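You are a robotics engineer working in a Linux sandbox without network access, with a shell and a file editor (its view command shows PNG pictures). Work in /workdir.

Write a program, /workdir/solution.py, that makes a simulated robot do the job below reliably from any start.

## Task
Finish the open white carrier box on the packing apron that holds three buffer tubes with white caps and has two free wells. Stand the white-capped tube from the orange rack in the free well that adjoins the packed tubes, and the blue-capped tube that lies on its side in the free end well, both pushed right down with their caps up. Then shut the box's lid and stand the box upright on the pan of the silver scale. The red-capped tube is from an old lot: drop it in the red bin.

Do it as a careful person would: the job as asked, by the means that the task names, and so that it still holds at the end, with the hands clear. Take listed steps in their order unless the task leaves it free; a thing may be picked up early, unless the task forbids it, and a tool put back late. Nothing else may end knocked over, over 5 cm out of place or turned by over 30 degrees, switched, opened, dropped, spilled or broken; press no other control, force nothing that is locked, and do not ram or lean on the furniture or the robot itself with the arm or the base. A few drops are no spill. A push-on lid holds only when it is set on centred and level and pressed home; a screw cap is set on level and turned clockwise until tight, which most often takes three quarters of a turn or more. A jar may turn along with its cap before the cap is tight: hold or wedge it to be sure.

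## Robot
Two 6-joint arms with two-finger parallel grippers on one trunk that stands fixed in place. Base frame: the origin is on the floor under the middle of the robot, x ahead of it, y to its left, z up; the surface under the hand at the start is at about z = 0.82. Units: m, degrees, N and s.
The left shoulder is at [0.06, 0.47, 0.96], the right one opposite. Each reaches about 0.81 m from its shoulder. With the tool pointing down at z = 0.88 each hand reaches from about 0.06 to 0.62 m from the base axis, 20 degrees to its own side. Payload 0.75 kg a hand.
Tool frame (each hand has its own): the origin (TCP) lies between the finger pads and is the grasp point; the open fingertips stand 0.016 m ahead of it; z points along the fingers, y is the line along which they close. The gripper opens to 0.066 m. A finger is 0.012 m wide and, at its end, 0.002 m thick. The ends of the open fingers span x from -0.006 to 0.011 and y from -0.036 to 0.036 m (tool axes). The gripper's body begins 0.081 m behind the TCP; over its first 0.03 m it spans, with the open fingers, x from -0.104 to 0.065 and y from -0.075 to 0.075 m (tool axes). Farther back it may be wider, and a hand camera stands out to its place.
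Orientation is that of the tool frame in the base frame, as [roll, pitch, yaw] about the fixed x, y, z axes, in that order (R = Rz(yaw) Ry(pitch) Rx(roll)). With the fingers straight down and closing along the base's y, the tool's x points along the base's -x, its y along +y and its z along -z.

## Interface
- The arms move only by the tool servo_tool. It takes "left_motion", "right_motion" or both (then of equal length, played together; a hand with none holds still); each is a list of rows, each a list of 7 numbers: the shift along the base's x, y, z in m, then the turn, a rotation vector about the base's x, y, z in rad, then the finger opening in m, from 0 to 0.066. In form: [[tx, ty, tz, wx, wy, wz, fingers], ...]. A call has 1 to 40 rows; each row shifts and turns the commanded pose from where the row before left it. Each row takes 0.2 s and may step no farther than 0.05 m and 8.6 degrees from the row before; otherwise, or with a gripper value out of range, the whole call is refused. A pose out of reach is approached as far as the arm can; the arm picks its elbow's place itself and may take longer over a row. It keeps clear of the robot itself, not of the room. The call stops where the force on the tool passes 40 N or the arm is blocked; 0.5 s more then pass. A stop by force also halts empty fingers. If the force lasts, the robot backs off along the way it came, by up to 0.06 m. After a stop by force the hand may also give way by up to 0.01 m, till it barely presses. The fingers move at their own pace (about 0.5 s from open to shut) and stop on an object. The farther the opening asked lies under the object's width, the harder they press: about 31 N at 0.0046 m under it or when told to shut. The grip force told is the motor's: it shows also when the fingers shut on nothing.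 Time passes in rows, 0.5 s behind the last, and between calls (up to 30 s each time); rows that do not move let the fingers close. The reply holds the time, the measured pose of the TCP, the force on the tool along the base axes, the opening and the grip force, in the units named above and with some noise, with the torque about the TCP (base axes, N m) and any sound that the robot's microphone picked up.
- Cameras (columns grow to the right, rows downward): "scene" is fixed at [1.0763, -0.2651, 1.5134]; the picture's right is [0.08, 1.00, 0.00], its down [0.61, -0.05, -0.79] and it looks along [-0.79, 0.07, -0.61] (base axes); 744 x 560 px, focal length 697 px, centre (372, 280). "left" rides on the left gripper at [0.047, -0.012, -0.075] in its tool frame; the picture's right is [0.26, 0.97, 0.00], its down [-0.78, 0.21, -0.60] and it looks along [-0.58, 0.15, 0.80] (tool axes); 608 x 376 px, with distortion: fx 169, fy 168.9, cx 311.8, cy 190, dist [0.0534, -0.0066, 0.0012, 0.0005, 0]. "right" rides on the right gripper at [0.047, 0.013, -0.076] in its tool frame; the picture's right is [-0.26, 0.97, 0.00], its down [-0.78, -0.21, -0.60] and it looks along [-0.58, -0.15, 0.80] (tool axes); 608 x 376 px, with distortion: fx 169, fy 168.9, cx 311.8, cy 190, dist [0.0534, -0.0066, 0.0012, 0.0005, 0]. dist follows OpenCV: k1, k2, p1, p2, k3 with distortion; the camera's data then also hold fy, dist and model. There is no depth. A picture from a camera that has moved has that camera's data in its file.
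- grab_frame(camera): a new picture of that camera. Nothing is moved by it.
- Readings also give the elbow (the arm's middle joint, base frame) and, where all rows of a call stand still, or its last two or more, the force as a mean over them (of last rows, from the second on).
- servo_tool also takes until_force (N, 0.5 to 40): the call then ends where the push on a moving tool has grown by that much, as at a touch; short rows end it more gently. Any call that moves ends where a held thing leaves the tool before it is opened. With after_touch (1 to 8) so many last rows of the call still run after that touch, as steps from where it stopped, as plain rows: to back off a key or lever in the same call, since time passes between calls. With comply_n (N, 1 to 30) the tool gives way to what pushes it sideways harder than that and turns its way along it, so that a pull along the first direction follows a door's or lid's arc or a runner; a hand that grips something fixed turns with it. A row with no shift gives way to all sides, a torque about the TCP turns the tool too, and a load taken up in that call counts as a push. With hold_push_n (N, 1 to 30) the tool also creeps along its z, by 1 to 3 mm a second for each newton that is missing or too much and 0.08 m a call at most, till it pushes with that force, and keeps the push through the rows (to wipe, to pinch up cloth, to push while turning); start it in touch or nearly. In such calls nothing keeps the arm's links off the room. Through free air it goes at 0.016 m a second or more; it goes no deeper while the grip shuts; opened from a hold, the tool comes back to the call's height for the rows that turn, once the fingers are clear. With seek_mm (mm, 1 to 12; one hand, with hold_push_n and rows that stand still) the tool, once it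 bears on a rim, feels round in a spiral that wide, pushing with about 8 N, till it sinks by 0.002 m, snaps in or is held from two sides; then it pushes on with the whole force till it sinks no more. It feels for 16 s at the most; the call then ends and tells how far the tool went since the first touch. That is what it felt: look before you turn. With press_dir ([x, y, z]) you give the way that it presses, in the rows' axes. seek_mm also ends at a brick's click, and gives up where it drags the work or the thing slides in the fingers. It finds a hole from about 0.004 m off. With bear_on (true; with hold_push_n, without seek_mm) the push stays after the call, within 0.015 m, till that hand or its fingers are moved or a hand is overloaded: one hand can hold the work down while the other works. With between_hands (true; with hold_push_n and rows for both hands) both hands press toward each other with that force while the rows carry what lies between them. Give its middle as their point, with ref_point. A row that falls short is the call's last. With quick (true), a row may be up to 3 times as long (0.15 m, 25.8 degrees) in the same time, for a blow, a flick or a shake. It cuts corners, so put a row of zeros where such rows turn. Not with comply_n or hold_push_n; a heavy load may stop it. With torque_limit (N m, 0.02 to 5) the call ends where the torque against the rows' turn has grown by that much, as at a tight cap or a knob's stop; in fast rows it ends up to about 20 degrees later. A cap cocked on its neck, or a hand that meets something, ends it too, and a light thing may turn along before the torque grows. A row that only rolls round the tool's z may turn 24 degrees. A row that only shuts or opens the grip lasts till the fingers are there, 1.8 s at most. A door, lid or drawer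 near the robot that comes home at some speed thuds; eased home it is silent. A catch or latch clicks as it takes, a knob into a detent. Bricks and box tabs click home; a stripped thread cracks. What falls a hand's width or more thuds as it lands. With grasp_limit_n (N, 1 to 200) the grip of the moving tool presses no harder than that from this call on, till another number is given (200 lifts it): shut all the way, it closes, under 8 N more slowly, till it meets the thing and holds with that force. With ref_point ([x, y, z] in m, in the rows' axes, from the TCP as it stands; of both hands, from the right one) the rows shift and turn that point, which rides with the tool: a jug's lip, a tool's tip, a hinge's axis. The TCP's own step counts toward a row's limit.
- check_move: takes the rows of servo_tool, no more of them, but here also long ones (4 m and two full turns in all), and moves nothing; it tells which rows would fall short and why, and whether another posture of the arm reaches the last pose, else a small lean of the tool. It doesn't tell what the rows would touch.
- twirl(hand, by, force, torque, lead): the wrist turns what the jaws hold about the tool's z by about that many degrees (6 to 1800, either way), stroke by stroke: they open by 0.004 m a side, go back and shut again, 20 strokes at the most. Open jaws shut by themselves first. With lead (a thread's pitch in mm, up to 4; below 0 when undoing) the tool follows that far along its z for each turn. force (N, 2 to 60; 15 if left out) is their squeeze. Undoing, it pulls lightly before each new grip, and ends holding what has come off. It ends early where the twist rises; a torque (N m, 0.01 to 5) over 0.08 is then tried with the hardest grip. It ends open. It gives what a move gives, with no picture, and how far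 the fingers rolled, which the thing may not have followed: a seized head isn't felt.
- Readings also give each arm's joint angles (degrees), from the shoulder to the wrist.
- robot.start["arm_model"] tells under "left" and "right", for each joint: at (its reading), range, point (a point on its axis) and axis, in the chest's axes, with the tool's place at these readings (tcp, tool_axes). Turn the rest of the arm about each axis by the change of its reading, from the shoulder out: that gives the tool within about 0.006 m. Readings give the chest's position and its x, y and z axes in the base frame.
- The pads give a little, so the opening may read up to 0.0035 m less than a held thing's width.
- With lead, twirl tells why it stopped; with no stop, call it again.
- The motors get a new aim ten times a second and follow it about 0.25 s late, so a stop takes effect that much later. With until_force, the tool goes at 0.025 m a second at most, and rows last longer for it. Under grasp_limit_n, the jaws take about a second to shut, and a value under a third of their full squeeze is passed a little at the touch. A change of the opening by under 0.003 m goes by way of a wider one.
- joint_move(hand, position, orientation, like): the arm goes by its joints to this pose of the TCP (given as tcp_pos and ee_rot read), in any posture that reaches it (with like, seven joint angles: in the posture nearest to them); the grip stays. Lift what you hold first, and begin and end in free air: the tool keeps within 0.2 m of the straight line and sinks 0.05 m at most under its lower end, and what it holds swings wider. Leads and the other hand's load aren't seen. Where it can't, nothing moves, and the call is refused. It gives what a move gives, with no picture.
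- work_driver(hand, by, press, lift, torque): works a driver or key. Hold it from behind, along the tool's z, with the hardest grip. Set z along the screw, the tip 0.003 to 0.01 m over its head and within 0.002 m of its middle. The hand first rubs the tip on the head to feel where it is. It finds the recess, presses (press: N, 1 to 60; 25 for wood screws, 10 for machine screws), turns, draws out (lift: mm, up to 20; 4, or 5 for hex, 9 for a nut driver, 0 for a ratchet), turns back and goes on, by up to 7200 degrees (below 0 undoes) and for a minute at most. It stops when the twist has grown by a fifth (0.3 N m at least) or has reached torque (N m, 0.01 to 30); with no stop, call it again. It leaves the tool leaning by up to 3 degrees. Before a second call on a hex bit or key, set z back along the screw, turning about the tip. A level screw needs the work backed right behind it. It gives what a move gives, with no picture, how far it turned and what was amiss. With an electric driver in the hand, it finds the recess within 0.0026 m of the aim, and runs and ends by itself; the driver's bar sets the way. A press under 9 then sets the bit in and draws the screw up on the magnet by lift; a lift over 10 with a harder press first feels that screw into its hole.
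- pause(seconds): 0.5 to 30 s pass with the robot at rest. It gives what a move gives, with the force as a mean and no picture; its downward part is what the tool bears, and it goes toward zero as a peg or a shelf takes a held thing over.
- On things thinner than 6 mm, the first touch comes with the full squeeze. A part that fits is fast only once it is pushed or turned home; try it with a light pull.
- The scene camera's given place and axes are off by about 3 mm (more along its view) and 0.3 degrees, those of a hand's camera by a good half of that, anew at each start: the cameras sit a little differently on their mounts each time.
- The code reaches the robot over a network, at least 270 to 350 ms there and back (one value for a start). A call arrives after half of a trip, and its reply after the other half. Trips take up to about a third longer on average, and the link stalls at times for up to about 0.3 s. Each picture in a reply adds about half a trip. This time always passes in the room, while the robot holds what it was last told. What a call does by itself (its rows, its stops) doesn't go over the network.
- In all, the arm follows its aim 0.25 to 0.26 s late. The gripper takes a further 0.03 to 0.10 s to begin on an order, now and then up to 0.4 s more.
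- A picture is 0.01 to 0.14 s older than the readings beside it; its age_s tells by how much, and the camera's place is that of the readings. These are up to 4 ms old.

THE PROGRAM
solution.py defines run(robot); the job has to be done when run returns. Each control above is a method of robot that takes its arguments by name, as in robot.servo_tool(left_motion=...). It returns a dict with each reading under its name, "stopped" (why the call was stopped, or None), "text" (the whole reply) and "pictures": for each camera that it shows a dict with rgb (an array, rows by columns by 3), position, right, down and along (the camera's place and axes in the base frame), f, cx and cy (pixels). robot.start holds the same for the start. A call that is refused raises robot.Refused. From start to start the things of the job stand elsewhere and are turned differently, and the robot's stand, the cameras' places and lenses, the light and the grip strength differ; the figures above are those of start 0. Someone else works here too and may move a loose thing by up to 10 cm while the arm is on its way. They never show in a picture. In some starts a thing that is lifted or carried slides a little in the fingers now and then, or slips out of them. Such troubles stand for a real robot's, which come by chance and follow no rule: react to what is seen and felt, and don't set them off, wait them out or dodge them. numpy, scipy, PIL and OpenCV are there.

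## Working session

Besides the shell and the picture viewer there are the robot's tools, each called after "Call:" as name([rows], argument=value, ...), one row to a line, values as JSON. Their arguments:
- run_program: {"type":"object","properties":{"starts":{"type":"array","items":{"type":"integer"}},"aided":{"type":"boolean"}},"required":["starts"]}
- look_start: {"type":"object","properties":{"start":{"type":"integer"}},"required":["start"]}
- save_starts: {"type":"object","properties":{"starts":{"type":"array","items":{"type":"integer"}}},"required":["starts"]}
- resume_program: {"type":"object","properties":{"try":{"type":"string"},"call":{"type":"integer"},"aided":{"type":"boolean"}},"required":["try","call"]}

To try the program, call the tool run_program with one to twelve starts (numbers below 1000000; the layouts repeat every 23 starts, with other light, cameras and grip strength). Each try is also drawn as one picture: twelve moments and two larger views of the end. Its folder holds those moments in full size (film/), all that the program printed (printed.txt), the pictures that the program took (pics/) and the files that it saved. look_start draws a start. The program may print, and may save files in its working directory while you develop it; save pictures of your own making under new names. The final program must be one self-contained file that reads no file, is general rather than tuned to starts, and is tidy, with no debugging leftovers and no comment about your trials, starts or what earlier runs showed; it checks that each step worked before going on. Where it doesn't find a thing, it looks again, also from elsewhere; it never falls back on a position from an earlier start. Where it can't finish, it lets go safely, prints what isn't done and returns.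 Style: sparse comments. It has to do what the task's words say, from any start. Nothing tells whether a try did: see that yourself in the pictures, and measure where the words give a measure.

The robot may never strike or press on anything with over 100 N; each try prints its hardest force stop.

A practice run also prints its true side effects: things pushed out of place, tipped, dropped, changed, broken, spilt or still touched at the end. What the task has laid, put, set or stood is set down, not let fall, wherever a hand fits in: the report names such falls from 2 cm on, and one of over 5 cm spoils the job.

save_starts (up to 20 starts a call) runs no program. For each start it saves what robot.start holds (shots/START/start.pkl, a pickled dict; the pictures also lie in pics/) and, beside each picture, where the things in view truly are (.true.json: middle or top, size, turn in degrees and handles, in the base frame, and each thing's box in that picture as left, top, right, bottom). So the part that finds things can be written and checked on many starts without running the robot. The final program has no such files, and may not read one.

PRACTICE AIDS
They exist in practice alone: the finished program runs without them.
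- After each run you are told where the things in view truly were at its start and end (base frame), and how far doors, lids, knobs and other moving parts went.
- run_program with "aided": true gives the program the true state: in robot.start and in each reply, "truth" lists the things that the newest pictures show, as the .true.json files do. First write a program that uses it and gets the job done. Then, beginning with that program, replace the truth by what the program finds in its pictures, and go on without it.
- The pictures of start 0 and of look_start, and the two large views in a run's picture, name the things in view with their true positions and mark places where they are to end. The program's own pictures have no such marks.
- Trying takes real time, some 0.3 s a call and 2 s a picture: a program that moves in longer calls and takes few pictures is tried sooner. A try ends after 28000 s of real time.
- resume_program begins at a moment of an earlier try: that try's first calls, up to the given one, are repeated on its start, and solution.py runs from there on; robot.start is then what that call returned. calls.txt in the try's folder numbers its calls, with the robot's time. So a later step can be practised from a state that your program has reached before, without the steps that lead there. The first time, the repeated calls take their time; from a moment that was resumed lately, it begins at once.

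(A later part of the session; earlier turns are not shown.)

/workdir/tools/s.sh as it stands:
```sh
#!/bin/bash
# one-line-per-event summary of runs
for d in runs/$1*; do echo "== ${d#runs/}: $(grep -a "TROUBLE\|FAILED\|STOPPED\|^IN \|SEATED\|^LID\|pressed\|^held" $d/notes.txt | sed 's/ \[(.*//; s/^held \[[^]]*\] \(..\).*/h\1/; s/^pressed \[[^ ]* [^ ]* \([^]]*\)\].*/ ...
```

Call:
run_program(starts=[112,135,158], aided=true)

```text
start 112: the program ran to its end; ended at 462 s after 168 calls; force stops 0; side effects: none; picture: runs/034_start112/film.png
truly, at the start (base frame, m): packed small tube middle [0.636, 0.138, 0.846], turned -90.0 degrees; fourth well of the carrier box in dial pocket 3 top [0.4, 0.315, 0.822], turned -90.0 degrees; loose small tube middle [0.433, 0.177, 0.826], turned 0.0 degrees; last well of the carrier box in dial pocket 3 top [0.4, 0.3, 0.822], turned -90.0 degrees; box lid middle [0.417, 0.33, 0.883], turned to 120.0 degrees (shut 0.0, open 115.0); carrier box middle [0.4, 0.33, 0.845], turned -90.0 degrees; check scale pan top [0.368, 0.07, 0.838], turned -90.0 degrees; red-capped old-lot tube middle [0.53, -0.081, 0.83], turned -101.0 degrees; reject bin middle [0.303, -0.179, 0.855], turned 35.0 degrees; print button middle [0.513, -0.315, 0.9], slid to -0.0 (shut 0.0, open 0.004); label printer plug middle [0.602, -0.477, 0.872], turned -90.0 degrees; label printer cord middle [0.546, -0.422, 0.831]; shipping carton left flap middle [0.462, -0.719, 0.904], turned to 7.0 degrees (shut -90.0, open 60.0); printer lid middle [0.591, -0.285, 0.902], turned to -0.0 degrees (shut 0.0, open 105.0); label printer middle [0.551, -0.285, 0.857], turned -90.0 degrees; shipping carton front flap middle [0.415, -0.797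, 0.909], turned to 6.0 degrees (shut -90.0, open 60.0)
truly, at the end (base frame, m): fourth well of the carrier box in dial pocket 3 top [0.369, 0.054, 0.84], turned -90.0 degrees; last well of the carrier box in dial pocket 3 top [0.369, 0.039, 0.84], turned -90.0 degrees; box lid middle [0.367, 0.069, 0.889], turned to -0.0 degrees (shut 0.0, open 115.0); carrier box middle [0.369, 0.069, 0.863], turned -90.0 degrees; check scale pan top [0.368, 0.07, 0.838], turned -90.0 degrees; red-capped old-lot tube middle [0.278, -0.147, 0.83], turned 30.0 degrees; reject bin middle [0.303, -0.179, 0.855], turned 35.0 degrees; shipping carton left flap middle [0.462, -0.719, 0.904], turned to 7.0 degrees (shut -90.0, open 60.0); print button middle [0.513, -0.315, 0.9], slid to -0.0 (shut 0.0, open 0.004); shipping carton front flap middle [0.415, -0.797, 0.909], turned to 6.0 degrees (shut -90.0, open 60.0); label printer cord middle [0.546, -0.422, 0.831]
truly, parts that move: box lid turns from 0 (shut) to 115 (open) degrees: 120 at the start, -0 to 120.1 on the way, -0 at the end; print button slides from 0 (shut) to 4 (open) mm: -0 at the start, -0 to -0 on the way, -0 at the end; shipping carton left flap turns from -90 (shut) to 60 (open) degrees: 7 at the start, 7 to 7 on the way, 7 at the end; printer lid turns from 0 (shut) to 105 (open) degrees: -0 at the start, -0 to -0 on the way, -0 at the end; shipping carton front flap turns from -90 (shut) to 60 (open) degrees: 6 at the start, 6 to 6 on the way, 6 at the end; box lid turns from 0 (shut) to 115 (open) degrees: 120 at the start, 120 to 120 on the way, 120 at the end; check scale tare button slides from 0 (shut) to 2 (open) mm: -0 at the start, -0 to -0 on the way, -0 at the end; box lid turns from 0 (shut)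 to 115 (open) degrees: 120 at the start, 120 to 120 on the way, 120 at the end

start 135: the program ran to its end; ended at 515 s after 134 calls; force stops 0; side effects: none; picture: runs/034_start135/film.png
truly, at the start (base frame, m): packed small tube middle [0.636, 0.138, 0.846], turned -90.0 degrees; fourth well of the carrier box in dial pocket 3 top [0.4, 0.315, 0.822], turned -90.0 degrees; loose small tube middle [0.433, 0.177, 0.826], turned 0.0 degrees; last well of the carrier box in dial pocket 3 top [0.4, 0.3, 0.822], turned -90.0 degrees; box lid middle [0.417, 0.33, 0.883], turned to 120.0 degrees (shut 0.0, open 115.0); carrier box middle [0.4, 0.33, 0.845], turned -90.0 degrees; check scale pan top [0.368, 0.07, 0.838], turned -90.0 degrees; red-capped old-lot tube middle [0.53, -0.081, 0.83], turned -101.0 degrees; reject bin middle [0.303, -0.179, 0.855], turned 35.0 degrees; print button middle [0.513, -0.315, 0.9], slid to -0.0 (shut 0.0, open 0.004); label printer plug middle [0.602, -0.477, 0.872], turned -90.0 degrees; label printer cord middle [0.546, -0.422, 0.831]; shipping carton left flap middle [0.462, -0.719, 0.904], turned to 7.0 degrees (shut -90.0, open 60.0); printer lid middle [0.591, -0.285, 0.902], turned to -0.0 degrees (shut 0.0, open 105.0); packed small tube middle [0.4, 0.36, 0.845], turned -90.0 degrees; label printer middle [0.551, -0.285, 0.857], turned -90.0 degrees
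truly, at the end (base frame, m): packed small tube middle [0.41, 0.336, 0.845], turned -63.0 degrees; fourth well of the carrier box in dial pocket 3 top [0.409, 0.336, 0.822], turned -78.0 degrees; loose small tube middle [0.349, -0.072, 0.826], turned 173.0 degrees; last well of the carrier box in dial pocket 3 top [0.412, 0.322, 0.822], turned -78.0 degrees; box lid middle [0.427, 0.356, 0.878], turned to 149.8 degrees (shut 0.0, open 115.0); carrier box middle [0.406, 0.351, 0.845], turned -78.0 degrees; check scale pan top [0.368, 0.07, 0.838], turned -90.0 degrees; red-capped old-lot tube middle [0.29, -0.159, 0.83], turned 23.0 degrees; reject bin middle [0.303, -0.179, 0.855], turned 35.0 degrees; packed small tube middle [0.4, 0.381, 0.845], turned -78.0 degrees; packed small tube middle [0.403, 0.366, 0.845], turned -40.0 degrees; packed small tube middle [0.406, 0.351, 0.845], turned -3.0 degrees; shipping carton left flap middle [0.462, -0.719, 0.904], turned to 7.0 degrees (shut -90.0, open 60.0); print button middle [0.513, -0.315, 0.9], slid to -0.0 (shut 0.0, open 0.004); shipping carton front flap middle [0.415, -0.797, 0.909], turned to 6.0 degrees (shut -90.0, open 60.0); check button middle [0.546, 0.649, 0.895], slid to -0.0 (shut 0.0, open 0.004)
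truly, parts that move: box lid turns from 0 (shut) to 115 (open) degrees: 120 at the start, 120 to 149.8 on the way, 149.8 at the end; print button slides from 0 (shut) to 4 (open) mm: -0 at the start, -0 to -0 on the way, -0 at the end; shipping carton left flap turns from -90 (shut) to 60 (open) degrees: 7 at the start, 7 to 7 on the way, 7 at the end; printer lid turns from 0 (shut) to 105 (open) degrees: -0 at the start, -0 to -0 on the way, -0 at the end; box lid turns from 0 (shut) to 115 (open) degrees: 120 at the start, 120 to 120 on the way, 120 at the end; box lid turns from 0 (shut) to 115 (open) degrees: 120 at the start, 120 to 120 on the way, 120 at the end; check scale tare button slides from 0 (shut) to 2 (open) mm: -0 at the start, -0 to -0 on the way, -0 at the end; top drawer slides from 0 (shut) to 340 (open) mm: 0 at the start, 0 to 0 on the way, 0 at the end
Not done (the box is nowhere to be seen): stand the blue-capped tube in its well, shut the lid, stand the box on the scale.

start 158: the program ran to its end; ended at 639 s after 214 calls; force stops 0; side effects: none; picture: runs/034_start158/film.png
truly, at the start (base frame, m): packed small tube middle [0.636, 0.138, 0.846], turned -90.0 degrees; fourth well of the carrier box in dial pocket 3 top [0.4, 0.315, 0.822], turned -90.0 degrees; loose small tube middle [0.433, 0.177, 0.826], turned 0.0 degrees; last well of the carrier box in dial pocket 3 top [0.4, 0.3, 0.822], turned -90.0 degrees; box lid middle [0.417, 0.33, 0.883], turned to 120.0 degrees (shut 0.0, open 115.0); carrier box middle [0.4, 0.33, 0.845], turned -90.0 degrees; check scale pan top [0.368, 0.07, 0.838], turned -90.0 degrees; red-capped old-lot tube middle [0.53, -0.081, 0.83], turned -101.0 degrees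; reject bin middle [0.303, -0.179, 0.855], turned 35.0 degrees; print button middle [0.513, -0.315, 0.9], slid to -0.0 (shut 0.0, open 0.004); label printer plug middle [0.602, -0.477, 0.872], turned -90.0 degrees; label printer cord middle [0.546, -0.422, 0.831]; shipping carton left flap middle [0.462, -0.719, 0.904], turned to 7.0 degrees (shut -90.0, open 60.0); printer lid middle [0.591, -0.285, 0.902], turned to -0.0 degrees (shut 0.0, open 105.0); packed small tube middle [0.4, 0.36, 0.845], turned -90.0 degrees; label printer middle [0.551, -0.285, 0.857], turned -90.0 degrees
truly, at the end (base frame, m): fourth well of the carrier box in dial pocket 3 top [0.368, 0.084, 0.84], turned 90.0 degrees; last well of the carrier box in dial pocket 3 top [0.368, 0.099, 0.84], turned 90.0 degrees; box lid middle [0.37, 0.069, 0.889], turned to -0.0 degrees (shut 0.0, open 115.0); carrier box middle [0.368, 0.069, 0.863], turned 90.0 degrees; check scale pan top [0.368, 0.07, 0.838], turned -90.0 degrees; red-capped old-lot tube middle [0.327, -0.208, 0.83], turned -147.0 degrees; reject bin middle [0.303, -0.179, 0.855], turned 35.0 degrees; shipping carton left flap middle [0.462, -0.719, 0.904], turned to 7.0 degrees (shut -90.0, open 60.0); print button middle [0.513, -0.315, 0.9], slid to -0.0 (shut 0.0, open 0.004); shipping carton front flap middle [0.415, -0.797, 0.909], turned to 6.0 degrees (shut -90.0, open 60.0); label printer cord middle [0.546, -0.422, 0.831]; label printer plug middle [0.602, -0.477, 0.872], turned -90.0 degrees
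truly, parts that move: box lid turns from 0 (shut) to 115 (open) degrees: 120 at the start, -0 to 120.1 on the way, -0 at the end; print button slides from 0 (shut) to 4 (open) mm: -0 at the start, -0 to -0 on the way, -0 at the end; shipping carton left flap turns from -90 (shut) to 60 (open) degrees: 7 at the start, 7 to 7 on the way, 7 at the end; printer lid turns from 0 (shut) to 105 (open) degrees: -0 at the start, -0 to -0 on the way, -0 at the end; box lid turns from 0 (shut) to 115 (open) degrees: 120 at the start, 120 to 120.1 on the way, 120.1 at the end; box lid turns from 0 (shut) to 115 (open) degrees: 120 at the start, 120 to 120 on the way, 120 at the end; check scale tare button slides from 0 (shut) to 2 (open) mm: -0 at the start, -0 to -0 on the way, -0 at the end; top drawer slides from 0 (shut) to 340 (open) mm: 0 at the start, 0 to 0 on the way, 0 at the end
```

```bash
cd /workdir && tools/s.sh 034 | cut -c1-400; sed -n '/STEP stand the blue/,/STEP drop/p' runs/034_start135/notes.txt | grep -a -v "route\|miss\|HUNT\|look there" | sed -n '/PLAN put the/,$p' | cut -c1-175 | head -70
```

```text
== 034_start112: h35;in1;S0.74 tint 0.02 proud 0.5;h74;in1;S0.51 tint 0.48 proud 1.5;LID [0.74 0.26 0.17 0.17];p53.6;LID [0.58 0.5  0.26];h13;bin214
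== 034_start135: h37;in1;S0.81 tint 0.02 proud 0.9;h74;TROUBLE Lost('the box is not where it was') 89;TROUBLE Missing('the box is nowhere to be seen') 106;FAILED the box is nowhere to be seen;h12;bin227
== 034_start158: h36;in1;S0.81 tint 0.04 proud 0.5;h11;TROUBLE Unreachable('no way to put the blue-capped tube in') 75;h87;TROUBLE Unreachable('no way to put the blue-capped tube in') 91;h68;in1;S0.80 tint 0.45 proud 0.4;LID [0.61 0.32 0.21 0.21];p51.9;LID [0.55 0.46 0.24];h11;bin132
PLAN put the blue-capped tube in 0.43 [20]
  see 66 l box 0.64/0.63 n41 [0.4 0.1 -0.1 0.1 0.3 -0.2]  
  see 66 l box 0.66/0.66 n42 [1.2 0.9 -0.3 -0.1 0.2 -0.6]  
  see 66 l box 0.66/0.66 n42 [1.2 0.9 -0.3 -0.1 0.2 -0.6]  
  together [0.24 0.23 0.23]
  see 66 l blue 0.74/0.73 n53 [0.4 -0.1 -0.2 0.0 -0.5 0.0]  
tip [0.5 1.2 90.2] [-8.  -6.5] held [3.5 -0.0 13.8] [([0.398, 0.3, 0.932], 15, 34.0)] [([0.399, 0.33, 0.845], 0, -91.0), ([0.416, 0.33, 0.883], 120.1, None)]
  see 68 l box 0.56/0.55 n139 [0.2 -0.9 1.0 -0.0 -0.0 0.5]  
  see 68 l box 0.56/0.56 n139 [0.4 -0.7 1.0 0.0 -0.1 0.8]  
  see 68 l box 0.56/0.56 n139 [0.4 -0.7 1.0 0.0 -0.1 0.8]  
  together [0.16 0.13 0.13]
  see 68 l blue 0.81/0.81 n53 [0.0 0.0 0.0 -0.0 -0.5 0.0]  
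tip [0.5 0.5 65.0] [-7.7 -6.4] held [3.5 -0.0 13.8] [([0.398, 0.299, 0.907], 14, 34.0)] [([0.399, 0.33, 0.845], 0, -91.0), ([0.416, 0.33, 0.883], 120.1, None)]
PLAN watch the box 1.86 ['', 60, 37, 135, 0.26]
  see 70 r box 0.66/0.65 n163 [-1.4 0.4 -0.2 -0.0 0.2 -0.2]  
  see 73 r box 0.62/0.62 n146 [0.2 -0.1 -0.5 0.0 -0.1 -0.1]  
  see 73 l box 0.61/0.61 n155 [-0.0 -0.2 0.1 -0.1 0.0 0.2]  
  see 73 r box 0.62/0.62 n146 [0.2 -0.3 -0.4 -0.0 -0.1 -0.3]  
  see 73 l box 0.61/0.61 n155 [-0.2 0.1 0.2 -0.1 0.0 0.4]  
  see 73 l box 0.61/0.61 n155 [-0.0 -0.2 0.1 -0.1 0.0 0.3]  
  see 73 r box 0.62/0.62 n146 [0.1 -0.1 -0.4 -0.0 -0.1 -0.3]  
  together [0.44 0.41 0.41]
  see 73 r blue 0.66/0.65 n38 [-5.1 0.1 1.0 0.3 0.0 -0.0] wide 
  see 73 l blue 0.61/0.60 n51 [0.7 -0.3 -0.5 -1.0 0.7 0.0]  
tip [-4.1 -2.6 59.7] [-7.  -5.2] held [4.3 -0.2 9.7] [([0.398, 0.298, 0.903], 14, 34.0)] [([0.399, 0.33, 0.845], 0, -91.0), ([0.416, 0.33, 0.883], 120.1, None)]
  see 76 r box 0.67/0.67 n145 [0.1 0.1 -0.1 -0.1 0.1 -0.1]  
  see 76 l box 0.61/0.60 n146 [-0.2 0.4 0.1 0.1 0.1 0.2]  
  see 76 r box 0.68/0.68 n145 [0.1 0.2 -0.2 -0.1 0.1 -0.2]  
  see 76 l box 0.61/0.60 n146 [-0.3 0.3 0.1 0.1 0.1 0.3]  
  see 76 l box 0.61/0.61 n146 [-0.1 0.5 0.0 0.1 0.1 0.2]  
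  see 76 r box 0.68/0.68 n144 [0.1 -0.1 -0.3 -0.1 0.1 -0.3]  
  together [0.5  0.46 0.46]
  see 76 r blue 0.68/0.67 n35 [-3.9 0.1 1.7 0.0 0.8 0.0] wide 
  see 76 l blue 0.57/0.56 n48 [-0.2 -0.3 -0.8 -0.0 -0.7 0.0]  
tip [-3.9 -1.7 60.9] [-7.1 -5.9] held [4.6 -0.4 5.6] [([0.402, 0.301, 0.904], 14, 35.0)] [([0.399, 0.33, 0.845], 0, -91.0), ([0.416, 0.33, 0.883], 120.1, None)]
  see 79 r box 0.67/0.67 n135 [-0.1 0.0 -0.1 -0.1 0.1 -0.1]  
  see 79 l box 0.58/0.57 n146 [0.2 -0.2 0.4 -0.1 -0.2 0.1]  
  see 79 r box 0.67/0.67 n135 [-0.0 -0.1 -0.1 -0.1 0.1 -0.2]  
  see 79 l box 0.58/0.57 n146 [0.1 -0.3 0.4 -0.1 -0.2 0.1]  
  see 79 l box 0.58/0.57 n146 [0.1 -0.3 0.4 -0.1 -0.2 -0.0]  
  see 79 r box 0.67/0.67 n135 [0.0 -0.0 -0.1 -0.1 0.1 -0.1]  
  together [0.46 0.42 0.42]
  see 79 r blue 0.63/0.62 n35 [-0.2 0.1 0.4 0.2 1.0 0.0]  
  see 79 l blue 0.59/0.59 n48 [-0.2 -0.2 -0.4 0.1 -0.7 0.0]  
tip [-0.3 0.6 59.2] [-7.1 -6.6] held [4.6 -0.5 5.2] [([0.406, 0.303, 0.902], 15, 35.0)] [([0.399, 0.33, 0.845], 0, -91.0), ([0.417, 0.33, 0.883], 124.2, None)]
  see 82 r box 0.40/0.40 n107 [0.5 0.1 0.2 -0.0 -0.1 -0.1]  
  see 82 l box 0.34/0.19 n147 [2.8 -2.0 3.5 0.1 -0.1 -0.7]  REJECT
  see 82 r box 0.42/0.42 n106 [0.3 0.9 -0.1 0.0 -0.1 -1.4]  
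  see 82 l box 0.39/0.28 n150 [3.6 -1.5 3.2 -0.2 -0.2 0.1]  REJECT
  see 82 l box 0.39/0.31 n147 [5.3 0.4 2.6 0.6 -0.1 0.8]  REJECT
  see 82 r box 0.42/0.42 n106 [0.3 0.9 -0.1 0.0 -0.1 -1.4]  
  together [ 0.01 -0.01 -0.01]
  see 82 r blue 0.63/0.62 n36 [-0.3 -0.3 -0.5 -0.1 0.3 -0.0]  
  see 82 l blue 0.62/0.62 n38 [0.1 -0.1 -0.1 0.2 0.0 0.0]  
tip [2.0 -0.4 49.7] [-7.7 -6.2] held [4.7 -0.6 5.3] [([0.408, 0.302, 0.893], 15, 35.0)] [([0.403, 0.33, 0.847], 9, -91.0), ([0.429, 0.329, 0.876], 150.0, None)]
  see 89 r box 0.32/0.32 n90 [0.7 -0.2 -0.1 0.0 -0.1 -0.1]  REJECT
  see 89 l box 0.38/0.20 n150 [1.9 -1.5 5.5 -0.2 -1.0 0.5]  REJECT
  see 89 r box 0.36/0.35 n85 [0.8 3.1 0.5 -0.1 -0.0 0.3]  REJECT
  see 89 l box 0.34/0.20 n151 [5.3 -0.3 5.0 -0.1 -0.4 -1.0]  REJECT
  see 89 l box 0.34/0.20 n151 [5.3 -0.3 5.0 -0.1 -0.4 -1.0]  REJECT
  see 89 r box 0.36/0.35 n85 [0.8 3.1 0.5 -0.1 -0.0 0.3]  REJECT
  together [ 0.   -0.04 -0.04]
TROUBLE Lost('the box is not where it was') 89
  see 92 r scale 0.63/0.60 n114 [6.3 -0.8 0.6 0.4 -0.0 -0.8]  
  see 94 r scale 0.67/0.67 n115 [-1.9 3.1 -0.1 0.2 0.2 0.3]  
  see 96 r rack 0.71/0.71 n130 [-2.8 -1.4 -1.0 -0.2 -0.1 0.4]  
  see 100 r rack 0.33/0.33 n126 [0.2 -1.4 -2.0 -0.1 -0.1 0.1]  REJECT
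  see 102 r rack 0.68/0.67 n134 [-1.9 -3.3 -1.2 0.0 -0.2 0.4]  
  see 104 r rack 0.68/0.67 n134 [1.5 -1.1 -4.1 -0.0 -0.5 0.1]  
TROUBLE Missing('the box is nowhere to be seen') 106
```

```bash
cd /workdir && ls && wc -l parts/* && cat parts/g_job.py
```

```text
build.sh
exp0.py
exp1.py
exp2.py
exp3.py
exp4.py
exp_drop.py
exp_fold.py
exp_ins.py
parts
pics
runs
shots
solution.py
start0
t.py
t10.py
t11.py
t12.py
t13.py
t14.py
t2.py
t3.py
t4.py
t5.py
t6.py
t7.py
t8.py
t9.py
tools
v
  119 parts/a_geom.py
   97 parts/b_view.py
  227 parts/b_zfit.py
  205 parts/b_zshapes.py
  247 parts/c_arm.py
  105 parts/d_world.py
  188 parts/e_rig.py
  250 parts/f_find.py
  474 parts/g_job.py
 1912 total


# ---------------------------------------------------------------- the job

GRIP, FINGERTIP = np.array([3.3, 0, 11]) * MM, np.array([3.3, 0, 16]) * MM
WELLS = {WHITE_TUBE: -PITCH * Y, BLUE_TUBE: -2 * PITCH * Y}
SLIP = spread([0.002, 0.3 * MM, 0.002], [1.5, 6, 0.01])
REGRASP = 5  # the cost of having to set a thing down and take it anew
NUDGED = [standing(0.003, 3)]
# A slanted tube dips a side of its tip into the well and slides home: the tip's offset along the well's diagonal
# and its height over the mouth (mm), and the share of the slant that is left.
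ENTRY = [(0.6, -1.5, 1), (-1.6, -3, 0.7), (-0.3, -5, 0)]
# Folding the lid with the fingers astride the box: the front fingertip's x and z in the box's frame (mm),
# the hand's tilt over the box (degrees), the opening (mm), and the steps taken to get there.
FOLD = [(-8.5, 47.5, 0, 25, 0), (-8.5, 46, 32, 25, 3), (-15.5, 49, 32, 25, 1), (-21.5, 49, 32, 25, 1),
        (-21.5, 34, 32, 25, 2)]


class Job(Scout):
    def holder(self, name):
        return next((arm for arm in self.arms.values() if arm.load == name), None)

    def check_on(self, arm, name, least=0.36, wider=NUDGED):
        """Looks at a thing with a hand's camera; it must be where it was, or else the rack that it stands in."""
        view = self.survey(arm.side, name)
        if not self.see(view, name, least, wider):
            if self.world.parent[name] != RACK:
                raise Lost(name)
            if not self.see(view, RACK, 0.33):
                raise Lost(RACK)

    def confirm(self, name, views, least):
        """A larger thing must be where it was, in one of the views that should show it well."""
        views = [view for view in views if self.in_sight(view, name, 0.5)]
        if not any([self.see(view, name, least, [standing(0.005, 3)]) for view in views]):
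            raise Lost(name)

    # ------------------------------------------------------------ picking a tube up

    def grasps(self, name):
        """Ways to take a tube: a cost, the lean from its axis if by the cap, the tool's axes, the point gripped."""
        axis = self.world.pose(name).R[:, 2]
        if axis[2] > 0.7:
            return [(0, lean, aligning(Z, axis) @ tool_axes(head, lean), 0 * Z)
                    for lean, head in product((35, 45, 55), range(-180, 180, 10))]
        by_cap = [(0, lean, tool_axes(heading(-axis), 90 - lean, 180), 0 * Z) for lean in (62, 66, 70, 76, 83)]
        by_waist = [((lean / 40) ** 2 + (skew / 15) ** 2, None, tool_axes(heading(axis) + skew, lean, roll), TIP / 3)
                    for skew, lean, roll in product((0, 20, -20, 38, -38), range(-45, 46, 15), (0, 180))]
        return by_waist + by_cap * (name in WELLS)

    def onward_cost(self, arm, name, lean):
        """How awkward it will be to deliver a tube that is taken with this lean."""
        if name == RED_TUBE:
            ways = self.ways_to_bin(arm)
        else:
            ways = self.ways_in(arm, name, Pose(GRIP, tool_axes(0, lean).T)) if lean else []
        return min([REGRASP] + [way[0] for way in ways])

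    def plan_pick(self, name):
        tube, options = self.world.pose(name), []
        for arm in self.free_arms():
            distance, tips, onward = self.surroundings(arm, [name]), finger_points(0.028), {}
            for cost, lean, R, point in self.grasps(name):
                cost += self.cost(arm, holding(R, tube @ point, GRIP), distance, tips, 0.004)
                if cost < np.inf:
                    if lean not in onward:
                        onward[lean] = self.onward_cost(arm, name, lean)
                    options.append((cost + onward[lean], arm, R, point))
        return cheapest(options, f"take the {name}", 30)

    def pick(self, name):
        arm, R, point = self.plan_pick(name)
        self.park(self.other(arm))
        planned = self.world.pose(name)
        lying, back = planned.R[2, 2] < 0.7, unit(Z - R[:, 2])

        def at(way):
            tube = self.world.pose(name)
            turned = about(Z, lying * (heading(tube.R[:, 2]) - heading(planned.R[:, 2])))
            return holding(turned @ R, tube @ point + way * back, GRIP)

        self.travel(arm, at(0.06), 0.045)
        self.check_on(arm, name, 0.22, [level_spread(planned, [0.003, 0.003, 0.2 * MM], [0.2, 0.2, 5])] * int(lying))
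        for way in (0.025, 0.009):
            arm.move(at(way), 0.01, opening=0.028)
            self.check_on(arm, name, 0.22, ())
        arm.settle(at(0.004 * lying), 1.1 * MM, GRIP)
        if lying:
            arm.move(at(-0.0015), 0.003, free=False)
        if not 0.006 < arm.grip(0, grasp_limit_n=200) < 0.016:
            arm.grip(0.028)
            arm.move(at(0.05), 0.01)
            raise Lost(name)
        held = self.world.between(name, arm.side)[0]
        note('gripped', arm.width, fmt(held.p))
        pinched = Pose(held.p * (1, 0, 1), aligning(held.R[:, 2], held.R[:, 2] * (1, 0, 1)) @ held.R)
        pinched.R = np.c_[np.cross(Y, pinched.R[:, 2]), Y, pinched.R[:, 2]]
        self.world.put(name, pinched, spread([0.001, 0.3 * MM, 0.001], [1, 2.5, 0.01]), arm.side)
        arm.move(arm.tool.shifted((0.025 if lying else 0.035) * Z), 0.007)
        self.see(self.survey(arm.side), name, 0.3, [SLIP])
        note('held', fmt(self.world.value[name].p), angle(self.world.value[name].R[:, 2], -Z))
        return arm

    # ------------------------------------------------------------ standing it in its well

    def over_well(self, name, held, head, height, aside=0.0, slant=0.0):
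        """The tool's pose that has the held tube's tip at a height over its well, the cap a little off the lid."""
        R = tool_axes(head, angle(held.R[:, 2], -Z))
        R = aligning(R @ held.R[:, 2], (-0.05 - 0.08 * slant, -0.11 * slant, 1)) @ R
        return self.world.pose(BOX) @ holding(R, WELLS[name] + aside + height * Z, held @ TIP)

    @staticmethod
    def below_cap(held):
        """How much lower than by its cap a tube is held."""
        return max(-(held.inv @ GRIP)[2] - 0.001, 0)

    def ways_in(self, arm, name, held):
        if self.below_cap(held) > 0.008:
            return []
        distance, tips = self.surroundings(arm, [name]), finger_points(0.016)

        def cost(head):
            goals = [self.over_well(name, held, head, 0.031, slant=slant) for slant in (0, 1)]
            return max(self.cost(arm, goal, distance, tips, 0.0) for goal in goals)

        return [(cost(head) + (head / 70) ** 2, head) for head in range(-60, 61, 10)]

    def post_watcher(self, arm, postures, target, across):
        """Puts the hand's camera where it sees the target from the side of the other hand's heading."""
        distance = self.surroundings(arm, others=postures, depth=max(NEAR_SIDE, target[0] + 0.08))
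        tips, options = finger_points(OPEN), []
        for swing, dip in product((-120, -100, -80, -60, 60, 80, 100, 120), (25, 37, 50)):
            if abs(wrap(across + swing - self.world.pose(BOX).yaw)) < 102:
                for roll, far in product((180, 135, -135, 90, -90, 0), (0.125, 0.16, 0.2, 0.26)):
                    goal = self.eyeing(arm, target, far, across + swing, dip, roll)
                    cost = ((abs(swing) - 90) / 50) ** 2 + ((dip - 45) / 25) ** 2 + 10 * (far - 0.125)
                    options.append((cost + self.cost(arm, goal, distance, tips, 0.015), goal, swing, dip, roll, far))
        self.travel(arm, cheapest(options, "watch the box")[0], OPEN)
        self.survey(arm.side)

    def track(self, name, sources, whole=False):
        """Looks at the box and the held tube; gives the tip's place over its well."""
        self.world.blur(BOX, standing(0.3 * MM, 0.3))
        self.world.blur(name, SLIP * (0.3 if whole else 0.01))
        views = [self.look(source) for source in sources]
        if not self.see_together(views, BOX, NUDGED[0]):
            raise Lost(BOX)
        seen = [self.see(view, name, 0.4, [4 * SLIP] * (whole and view is views[0])) for view in views]
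        tube = self.world.between(name, BOX)[0]
        note('tip', fmt(tube @ TIP - WELLS[name]), np.degrees(tube.R[:2, 2]).round(1), 'held', fmt(self.world.value[name].p), TRUTH(self, '', self.world.pose(name) @ (-0.019 * Z)), STATE(self))
        return tube @ TIP - WELLS[name], seen

    def insert(self, arm, name):
        head, = cheapest(self.ways_in(arm, name, self.world.value[name]), f"put the {name} in", 20)
        watcher, diagonal = self.other(arm), (X + Y) * MM

        def at(height, aside=0 * Z, slant=1.0):
            return self.over_well(name, self.world.value[name], head, height, aside, slant)

        self.park(watcher)
        self.travel(arm, at(0.09), clear=0.025)
        self.track(name, [arm.side])
        arm.move(at(0.066), 0.008)
        self.track(name, [arm.side])
        box, sources = self.world.pose(BOX), [arm.side, "scene"]
        with suppress(Unreachable):
            postures = [q for q in (arm.q, arm.joints(at(0.024, slant=0))) if q is not None]
            self.post_watcher(watcher, postures, box @ (WELLS[name] + 0.052 * Z), box.yaw + head)
            sources = [watcher.side, arm.side]
        for attempt in range(12):
            offset = about(Z, 137 * attempt - 49) @ X * 0.5 * MM * np.sqrt(max(attempt - 1, 0))
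            arm.move(at(0.06), 0.008)
            tip, seen = self.track(name, sources, True)
            if norm(tip[:2]) > 0.004 or not (seen[0] or (any(seen) and attempt > 1)):
                continue
            aim = offset + ENTRY[0][0] * diagonal
            arm.move(at(0.046, aim), 0.006)
            self.track(name, sources)
            arm.move(at(0.041, aim), 0.005)
            for _ in range(3):
                arm.settle(at(WELL_MOUTH + 0.0045, aim), np.array([0.4, 0.4, 1.2]) * MM, self.world.value[name] @ TIP)
                if np.abs(self.track(name, sources)[0] - aim)[:2].max() < 0.55 * MM:
                    break
            for aside, height, slant in ENTRY:
                arm.move(at(WELL_MOUTH + height * MM, offset + aside * diagonal, slant), 0.0015, free=False)
            if self.track(name, sources)[0][2] < WELL_MOUTH - 0.0015:
                arm.move(at(0.019 + self.below_cap(self.world.value[name]), slant=0), 0.003)
                if (self.world.between(name, BOX)[0] @ TIP)[2] < WELL_MOUTH - 0.004:
                    break
        else:
            raise Failed(f"the {name} does not go into its well")
        note('IN after', attempt + 1)
        arm.grip(0.0165)
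        self.assume_in_well(name)
        arm.move(arm.tool.shifted(0.03 * Z - 0.025 * about(Z, box.yaw + head) @ X), 0.008)

    def assume_in_well(self, name):
        self.world.put(name, Pose(WELLS[name] + WELL_FLOOR * Z - TIP), spread([0.4 * MM, 0.4 * MM, 0.001], 1), BOX)

    def view_box(self, steep):
        box = self.world.pose(BOX)
        view = self.peer(box @ (0.045 * Z), 0.15, BOX, NEAR_SIDE + 0.02, steep=steep, facing=box.yaw)
        if not self.see(view, BOX, 0.35, NUDGED):
            raise Lost(BOX)
        return view

    def seated(self, name):
        """Whether a tube's cap shows in its well, level with the others."""
        view = self.view_box(60)
        top = ring(CAP / 2 * Z, 6.2 * MM, -1, 24, channel=CAPS[name] or GREY)
        found = self.match(view, name, lambda eye: top, spread([0, 0, 0.003], 0))
        tint = view.contrast(found.pose @ (CAP / 2 * Z)[None], 0.012, BLUE, rank=6)[0]
        proud = found.pose.minus(self.world.pose(name))[2]
        note('SEATED', '%.2f tint %.2f proud %.1f' % (found.merit, tint, proud / MM), TRUTH(self, '', self.world.pose(name) @ (-0.019 * Z)), STATE(self))
        return proud < 0.005 and (tint > 0.12 if CAPS[name] else found.merit > 0.35 and tint < 0.3)

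    def pack(self, name):
        self.need(BOX, name)
        if self.world.parent[name] != BOX:
            self.insert(self.holder(name) or self.pick(name), name)
        if not self.seated(name):
            self.press(*self.lid_hand(), WELLS[name] + 0.046 * Z, 0.09)
            if not self.seated(name):
                raise Lost(name)
        self.packed += 1
        self.world.forget(name)

    # ------------------------------------------------------------ shutting the lid

    def astride(self, R, x, z, tilt, opening):
        tilted = about(Y, -tilt)
        middle = np.array([x, 0, z]) + tilted @ X * opening / 2
        return self.world.pose(BOX) @ holding(tilted @ R, middle * MM, FINGERTIP)

    def lid_hand(self):
        """The arm, and its tool's axes in the box's frame, that best gets astride the box."""
        options = []
        for arm in self.free_arms():
            distance, tips = self.surroundings(arm, [BOX, *WELLS]), finger_points(FOLD[0][3] * MM)
            for head, lean in product((90, -90), (0, 12, -12, 24)):
                R = tool_axes(head, lean)
                ends = [self.astride(R, *key[:4]) for key in (FOLD[0], FOLD[-1])]
                cost = sum(self.cost(arm, goal, distance, tips, 0.003) for goal in ends)
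                options.append((cost + (lean / 40) ** 2, arm, R))
        arm, R = cheapest(options, "get at the lid", 20)
        self.park(self.other(arm))
        return arm, R

    def fold(self, arm, R):
        """One finger braces the box's front while the other brings the lid over and tucks it in."""
        self.travel(arm, self.astride(R, -23, 100, 0, 66), OPEN)
        self.check_on(arm, BOX)
        arm.move(self.astride(R, -23, 75, 0, 66))
        self.check_on(arm, BOX)
        arm.move(self.astride(R, -20, 43, 0, 58), 0.008, opening=0.058)
        self.see(self.look(arm.side), BOX, wider=NUDGED)
        arm.move(self.astride(R, -18, 47.5, 0, 44), 0.002, opening=0.044)
        arm.settle(self.astride(R, -18, 47.5, 0, 44), 1.2 * MM, FINGERTIP)
        for opening in (39, 34, 29.5, 25):
            arm.grip(opening * MM)
            FOLDING(self, arm, np.array([4 - opening / 2, 47.5, 0, opening]))
        for before, after in zip(FOLD, FOLD[1:]):
            for key in np.linspace(before[:4], after[:4], after[4] + 1)[1:]:
                arm.move(self.astride(R, *key), 0.002, opening=key[3] * MM)
                FOLDING(self, arm, key)
        note('folded', self.state.get('heard'))
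        arm.move(self.astride(R, -21.5, 58, 32, 25), 0.005)
        arm.move(self.astride(R, -21.5, 76, 0, 50), 0.01, opening=0.05)
        view, pushed = self.look(arm.side), standing(0.007, 5)
        self.gauge_lid(view, (0, 70, 110, 145), pushed)
        if not self.see(view, BOX, 0.3, [pushed]):
            raise Lost(BOX)

    def press(self, arm, R, point, start):
        """Pushes the shut fingertips down from a height to a point in the box's frame."""
        def at(height):
            return self.world.pose(BOX) @ holding(R, point * (1, 1, 0) + height * Z, FINGERTIP)

        self.travel(arm, at(start + 0.015), 0.04, 0.02)
        self.check_on(arm, BOX, 0.3)
        arm.move(at(start + 0.004), 0.005, opening=0.0)
        arm.settle(at(start), 0.001, FINGERTIP)
        arm.move(at(point[2]), 0.002, free=False)
        note('pressed', fmt(self.world.between(arm.side, BOX)[0] @ FINGERTIP), arm.value('ft_force'))
        arm.move(at(start + 0.022), 0.008)

    def gauge_lid(self, view, angles, loose=0.0):
        """Takes the lid to stand at that one of the angles which suits a view best."""
        merits = [self.match(view, BOX, box_shape(min(self.packed, 4), lid), loose).merit for lid in angles]
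        note('LID', np.round(merits, 2), STATE(self))
        self.lid = angles[np.argmax(merits)]

    def shut(self):
        self.need(BOX)
        for _ in range(4):
            arm, R = self.lid_hand()
            if self.lid > 45:
                self.fold(arm, R)
            if self.lid <= 45:
                self.press(arm, R, np.array([-4.5, 0, 46]) * MM, 0.058)
                self.gauge_lid(self.view_box(30), (0, 12, 120))
                if self.lid == 0:
                    return
        raise Failed("the lid does not stay shut")

    # ------------------------------------------------------------ standing the box on the scale

    def on_pan(self, held, yaw, height):
        return self.world.pose(SCALE) @ flat(*(PAN + height * Z), yaw) @ held.inv

    def ways_to_pan(self, arm, held):
        distance, tips = self.surroundings(arm, [BOX]), finger_points(0.04)
        return [(self.cost(arm, self.on_pan(held, yaw, 0), distance, tips, 0.003) + (wrap(2 * yaw) / 80) ** 2, yaw)
                for yaw in (0, 10, -10, 20, -20, 180, 170, -170)]

    def lift_box(self):
        options = []
        for arm in self.free_arms():
            distance = self.surroundings(arm, [BOX])
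            for head, lean, roll in product((90, -90), (0, 15, 25, 35, 45), (0, 180)):
                grasp = holding(tool_axes(head, lean, roll), 0.032 * Z, GRIP)
                cost = self.cost(arm, self.world.pose(BOX) @ grasp, distance, finger_points(0.04), 0.003)
                if cost < np.inf:
                    onward = min(REGRASP, min(self.ways_to_pan(arm, grasp.inv))[0])
                    options.append((cost + onward + (lean / 60) ** 2, arm, grasp))
        arm, grasp = cheapest(options, "carry the box", 20)
        self.park(self.other(arm))
        back = unit(0.4 * Z - grasp.R[:, 2])
        self.travel(arm, self.world.pose(BOX) @ grasp.shifted(0.075 * back), 0.05)
        self.check_on(arm, BOX, 0.3)
        arm.move(self.world.pose(BOX) @ grasp.shifted(0.04 * back), 0.01, opening=0.04)
        self.check_on(arm, BOX, 0.3)
        arm.move(self.world.pose(BOX) @ grasp, 0.006)
        arm.settle(self.world.pose(BOX) @ grasp, 0.001, GRIP)
        arm.grip(0, grasp_limit_n=20)
        if not 0.016 < arm.grip(0) < 0.026:
            arm.grip(0.05)
            arm.move(arm.tool.shifted(0.06 * Z), 0.01)
            raise Lost(BOX)
        self.world.attach(BOX, arm.side, spread(0.5 * MM, 1))
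        arm.move(arm.tool.shifted(0.012 * Z), 0.004)
        return arm

    def put_on_pan(self, arm):
        yaw, = cheapest(self.ways_to_pan(arm, self.world.value[BOX]), "reach the scale", 20)
        self.travel(arm, self.on_pan(self.world.value[BOX], yaw, 0.012), clear=0.012)
        views = [self.look(arm.side), self.look("scene")]
        self.confirm(SCALE, views, 0.33)
        self.see(views[0], BOX, 0.4, [spread(0.002, 4)])
        note('over', STATE(self), self.world.pose(BOX).p)
        for height in (0.004, -0.003):
            arm.move(self.on_pan(self.world.value[BOX], yaw, height), 0.002, free=height > 0)
        arm.grip(0.04)
        self.world.put(BOX, flat(*PAN, yaw), standing(0.002, 2), SCALE)
        arm.move(arm.tool.shifted(0.065 * Z), 0.008)

    def weigh(self):
        self.need(SCALE, BOX)
        if self.world.parent[BOX] != SCALE:
            arm = self.holder(BOX) or self.lift_box()
            self.put_on_pan(arm)
            if self.see(self.look(arm.side), BOX, 0.4, NUDGED):
                note('WEIGHED', STATE(self), self.world.pose(BOX).p)
                return
        view = self.peer(self.world.pose(BOX) @ (0.03 * Z), 0.17, BOX, steep=55)
        if not self.see(view, BOX, 0.33, [standing(0.006, 6)]):
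            raise Lost(BOX)

    # ------------------------------------------------------------ dropping the old tube

    def ways_to_bin(self, arm):
        distance, tips, options = self.surroundings(arm, [BIN, RED_TUBE]), finger_points(0.03), []
        for head, lean, roll in product((90, -90), (0, 15), (0, 180)):
            goal = self.world.pose(BIN) @ holding(tool_axes(head, lean, roll), 0.035 * Z, GRIP)
            twist = abs(goal.yaw % 360 - 180)
            options.append((self.cost(arm, goal, distance, tips, 0.003) + lean / 50 + twist / 360, goal))
        return options

    def put_in_bin(self, arm):
        goal, = cheapest(self.ways_to_bin(arm), "reach the bin", 20)
        self.travel(arm, goal.shifted(0.065 * Z), clear=0.025)
        self.confirm(BIN, [self.look(arm.side), self.look("scene")], 0.33)
        arm.move(cheapest(self.ways_to_bin(arm), "reach the bin", 20)[0], 0.01)
        arm.grip(0.03)
        self.world.put(RED_TUBE, Pose(0.01 * Z, LYING.R), spread(0.02, 20), BIN)
        arm.move(arm.tool.shifted(0.09 * Z), 0.015)

    def discard(self):
        self.need(BIN, RED_TUBE)
        if self.world.parent[RED_TUBE] != BIN:
            arm = self.holder(RED_TUBE) or self.pick(RED_TUBE)
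            self.put_in_bin(arm)
            if self.in_bin(self.look(arm.side)):
                return
        if not self.in_bin(self.peer(self.world.pose(BIN).p, 0.24)):
            raise Lost(RED_TUBE)

    def in_bin(self, view):
        """Whether something pale of a tube's size lies on the bin's red floor."""
        self.confirm(BIN, [view], 0.25)
        view.pose = self.world.pose(view.camera)
        at = view.project(self.world.pose(BIN) @ block_points((-0.038, -0.052, 0.008), (0.038, 0.057, 0.0081), 0.002))
        redness = sample(view.channels[RED], at)
        pale = (view.sees(at) & (redness < 0.3 * np.median(redness))).sum()
        note('IN BIN', pale, len(at), view.sees(at).mean(), np.median(redness))
        return pale > 50

    # ------------------------------------------------------------ keeping at it

    def set_down(self, arm):
        """Puts what a hand holds on a free spot that both arms reach."""
        name, held, options = arm.load, self.world.value[arm.load], []
        distance, tips = self.surroundings(arm, depth=NEAR_SIDE), self.tips(arm, arm.width + 0.016)
        for x, y, yaw, flip in product((0.29, 0.35, 0.41), np.arange(-4, 5) * 0.05, range(0, 360, 45), (0, 180)):
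            pose = flat(x, y, 0, yaw) @ SIGNS[name].rest @ Pose(R=about(Z, flip))
            goal = pose @ held.inv
            if goal.R[2, 2] < -0.4 and distance(goal @ tips, 0.0).min() > 0.025:
                awkward = 2 + 2 * pose.R[0] @ (-X if name == BOX else Z) + (y / 0.08) ** 2 + abs(x - 0.36) / 0.1
                options.append((self.cost(arm, goal, distance, tips, 0.025) + awkward, goal, pose))
        goal, pose = cheapest(options, f"set the {name} down", 30)
        self.travel(arm, goal.shifted(0.025 * Z), clear=0.02)
        arm.move(goal, 0.003)
        arm.grip(arm.width + 0.016)
        self.world.put(name, pose, level_spread(pose, [0.004, 0.004, 0.3 * MM], [0.2, 0.2, 5]))
        arm.move(goal.shifted(0.065 * Z), 0.008)

    def free_hands(self):
        for arm in self.arms.values():
            if arm.load:
                self.set_down(arm)

    def achieve(self, step, *args):
        """Does a step; what is lost on the way is looked for anew, and after other trouble it is taken up afresh."""
        for tries_left in range(6, -1, -1):
            try:
                return step(*args)
            except Failed as trouble:
                note('TROUBLE', repr(trouble), self.robot.n)
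                if isinstance(trouble, Lost):
                    self.mislaid(trouble.name)
                else:
                    self.free_hands()
                if not tries_left or isinstance(trouble, Missing):
                    raise

    def mislaid(self, name):
        """A tube that was lost right over its well may have dropped into it."""
        loose = name in WELLS and self.world.parent[name] is None and self.world.knows(BOX)
        if loose and norm((self.world.between(name, BOX)[0] @ TIP - WELLS[name])[:2]) < 0.01:
            self.assume_in_well(name)
        else:
            self.lose(name)


def run(robot):
    job, troubles = Job(RECORD(robot)), (Failed, robot.Refused, np.linalg.LinAlgError)
    carrier_steps = [("stand the white-capped tube in its well", job.pack, WHITE_TUBE),
                     ("stand the blue-capped tube in its well", job.pack, BLUE_TUBE),
                     ("shut the lid", job.shut), ("stand the box on the scale", job.weigh)]
    with suppress(*troubles):
        job.look_round()
    for steps in (carrier_steps, [("drop the red-capped tube in the bin", job.discard)]):
        try:
            while steps:
                note('STEP', steps[0][0], job.robot.n, job.state['time_s'])
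                job.achieve(*steps[0][1:])
                steps.pop(0)
        except troubles as trouble:
            note('FAILED', trouble)
            print(f"Not done ({trouble}): {', '.join(step[0] for step in steps)}.")
            with suppress(*troubles):
                job.free_hands()
    with suppress(*troubles):
        job.park_both()
```

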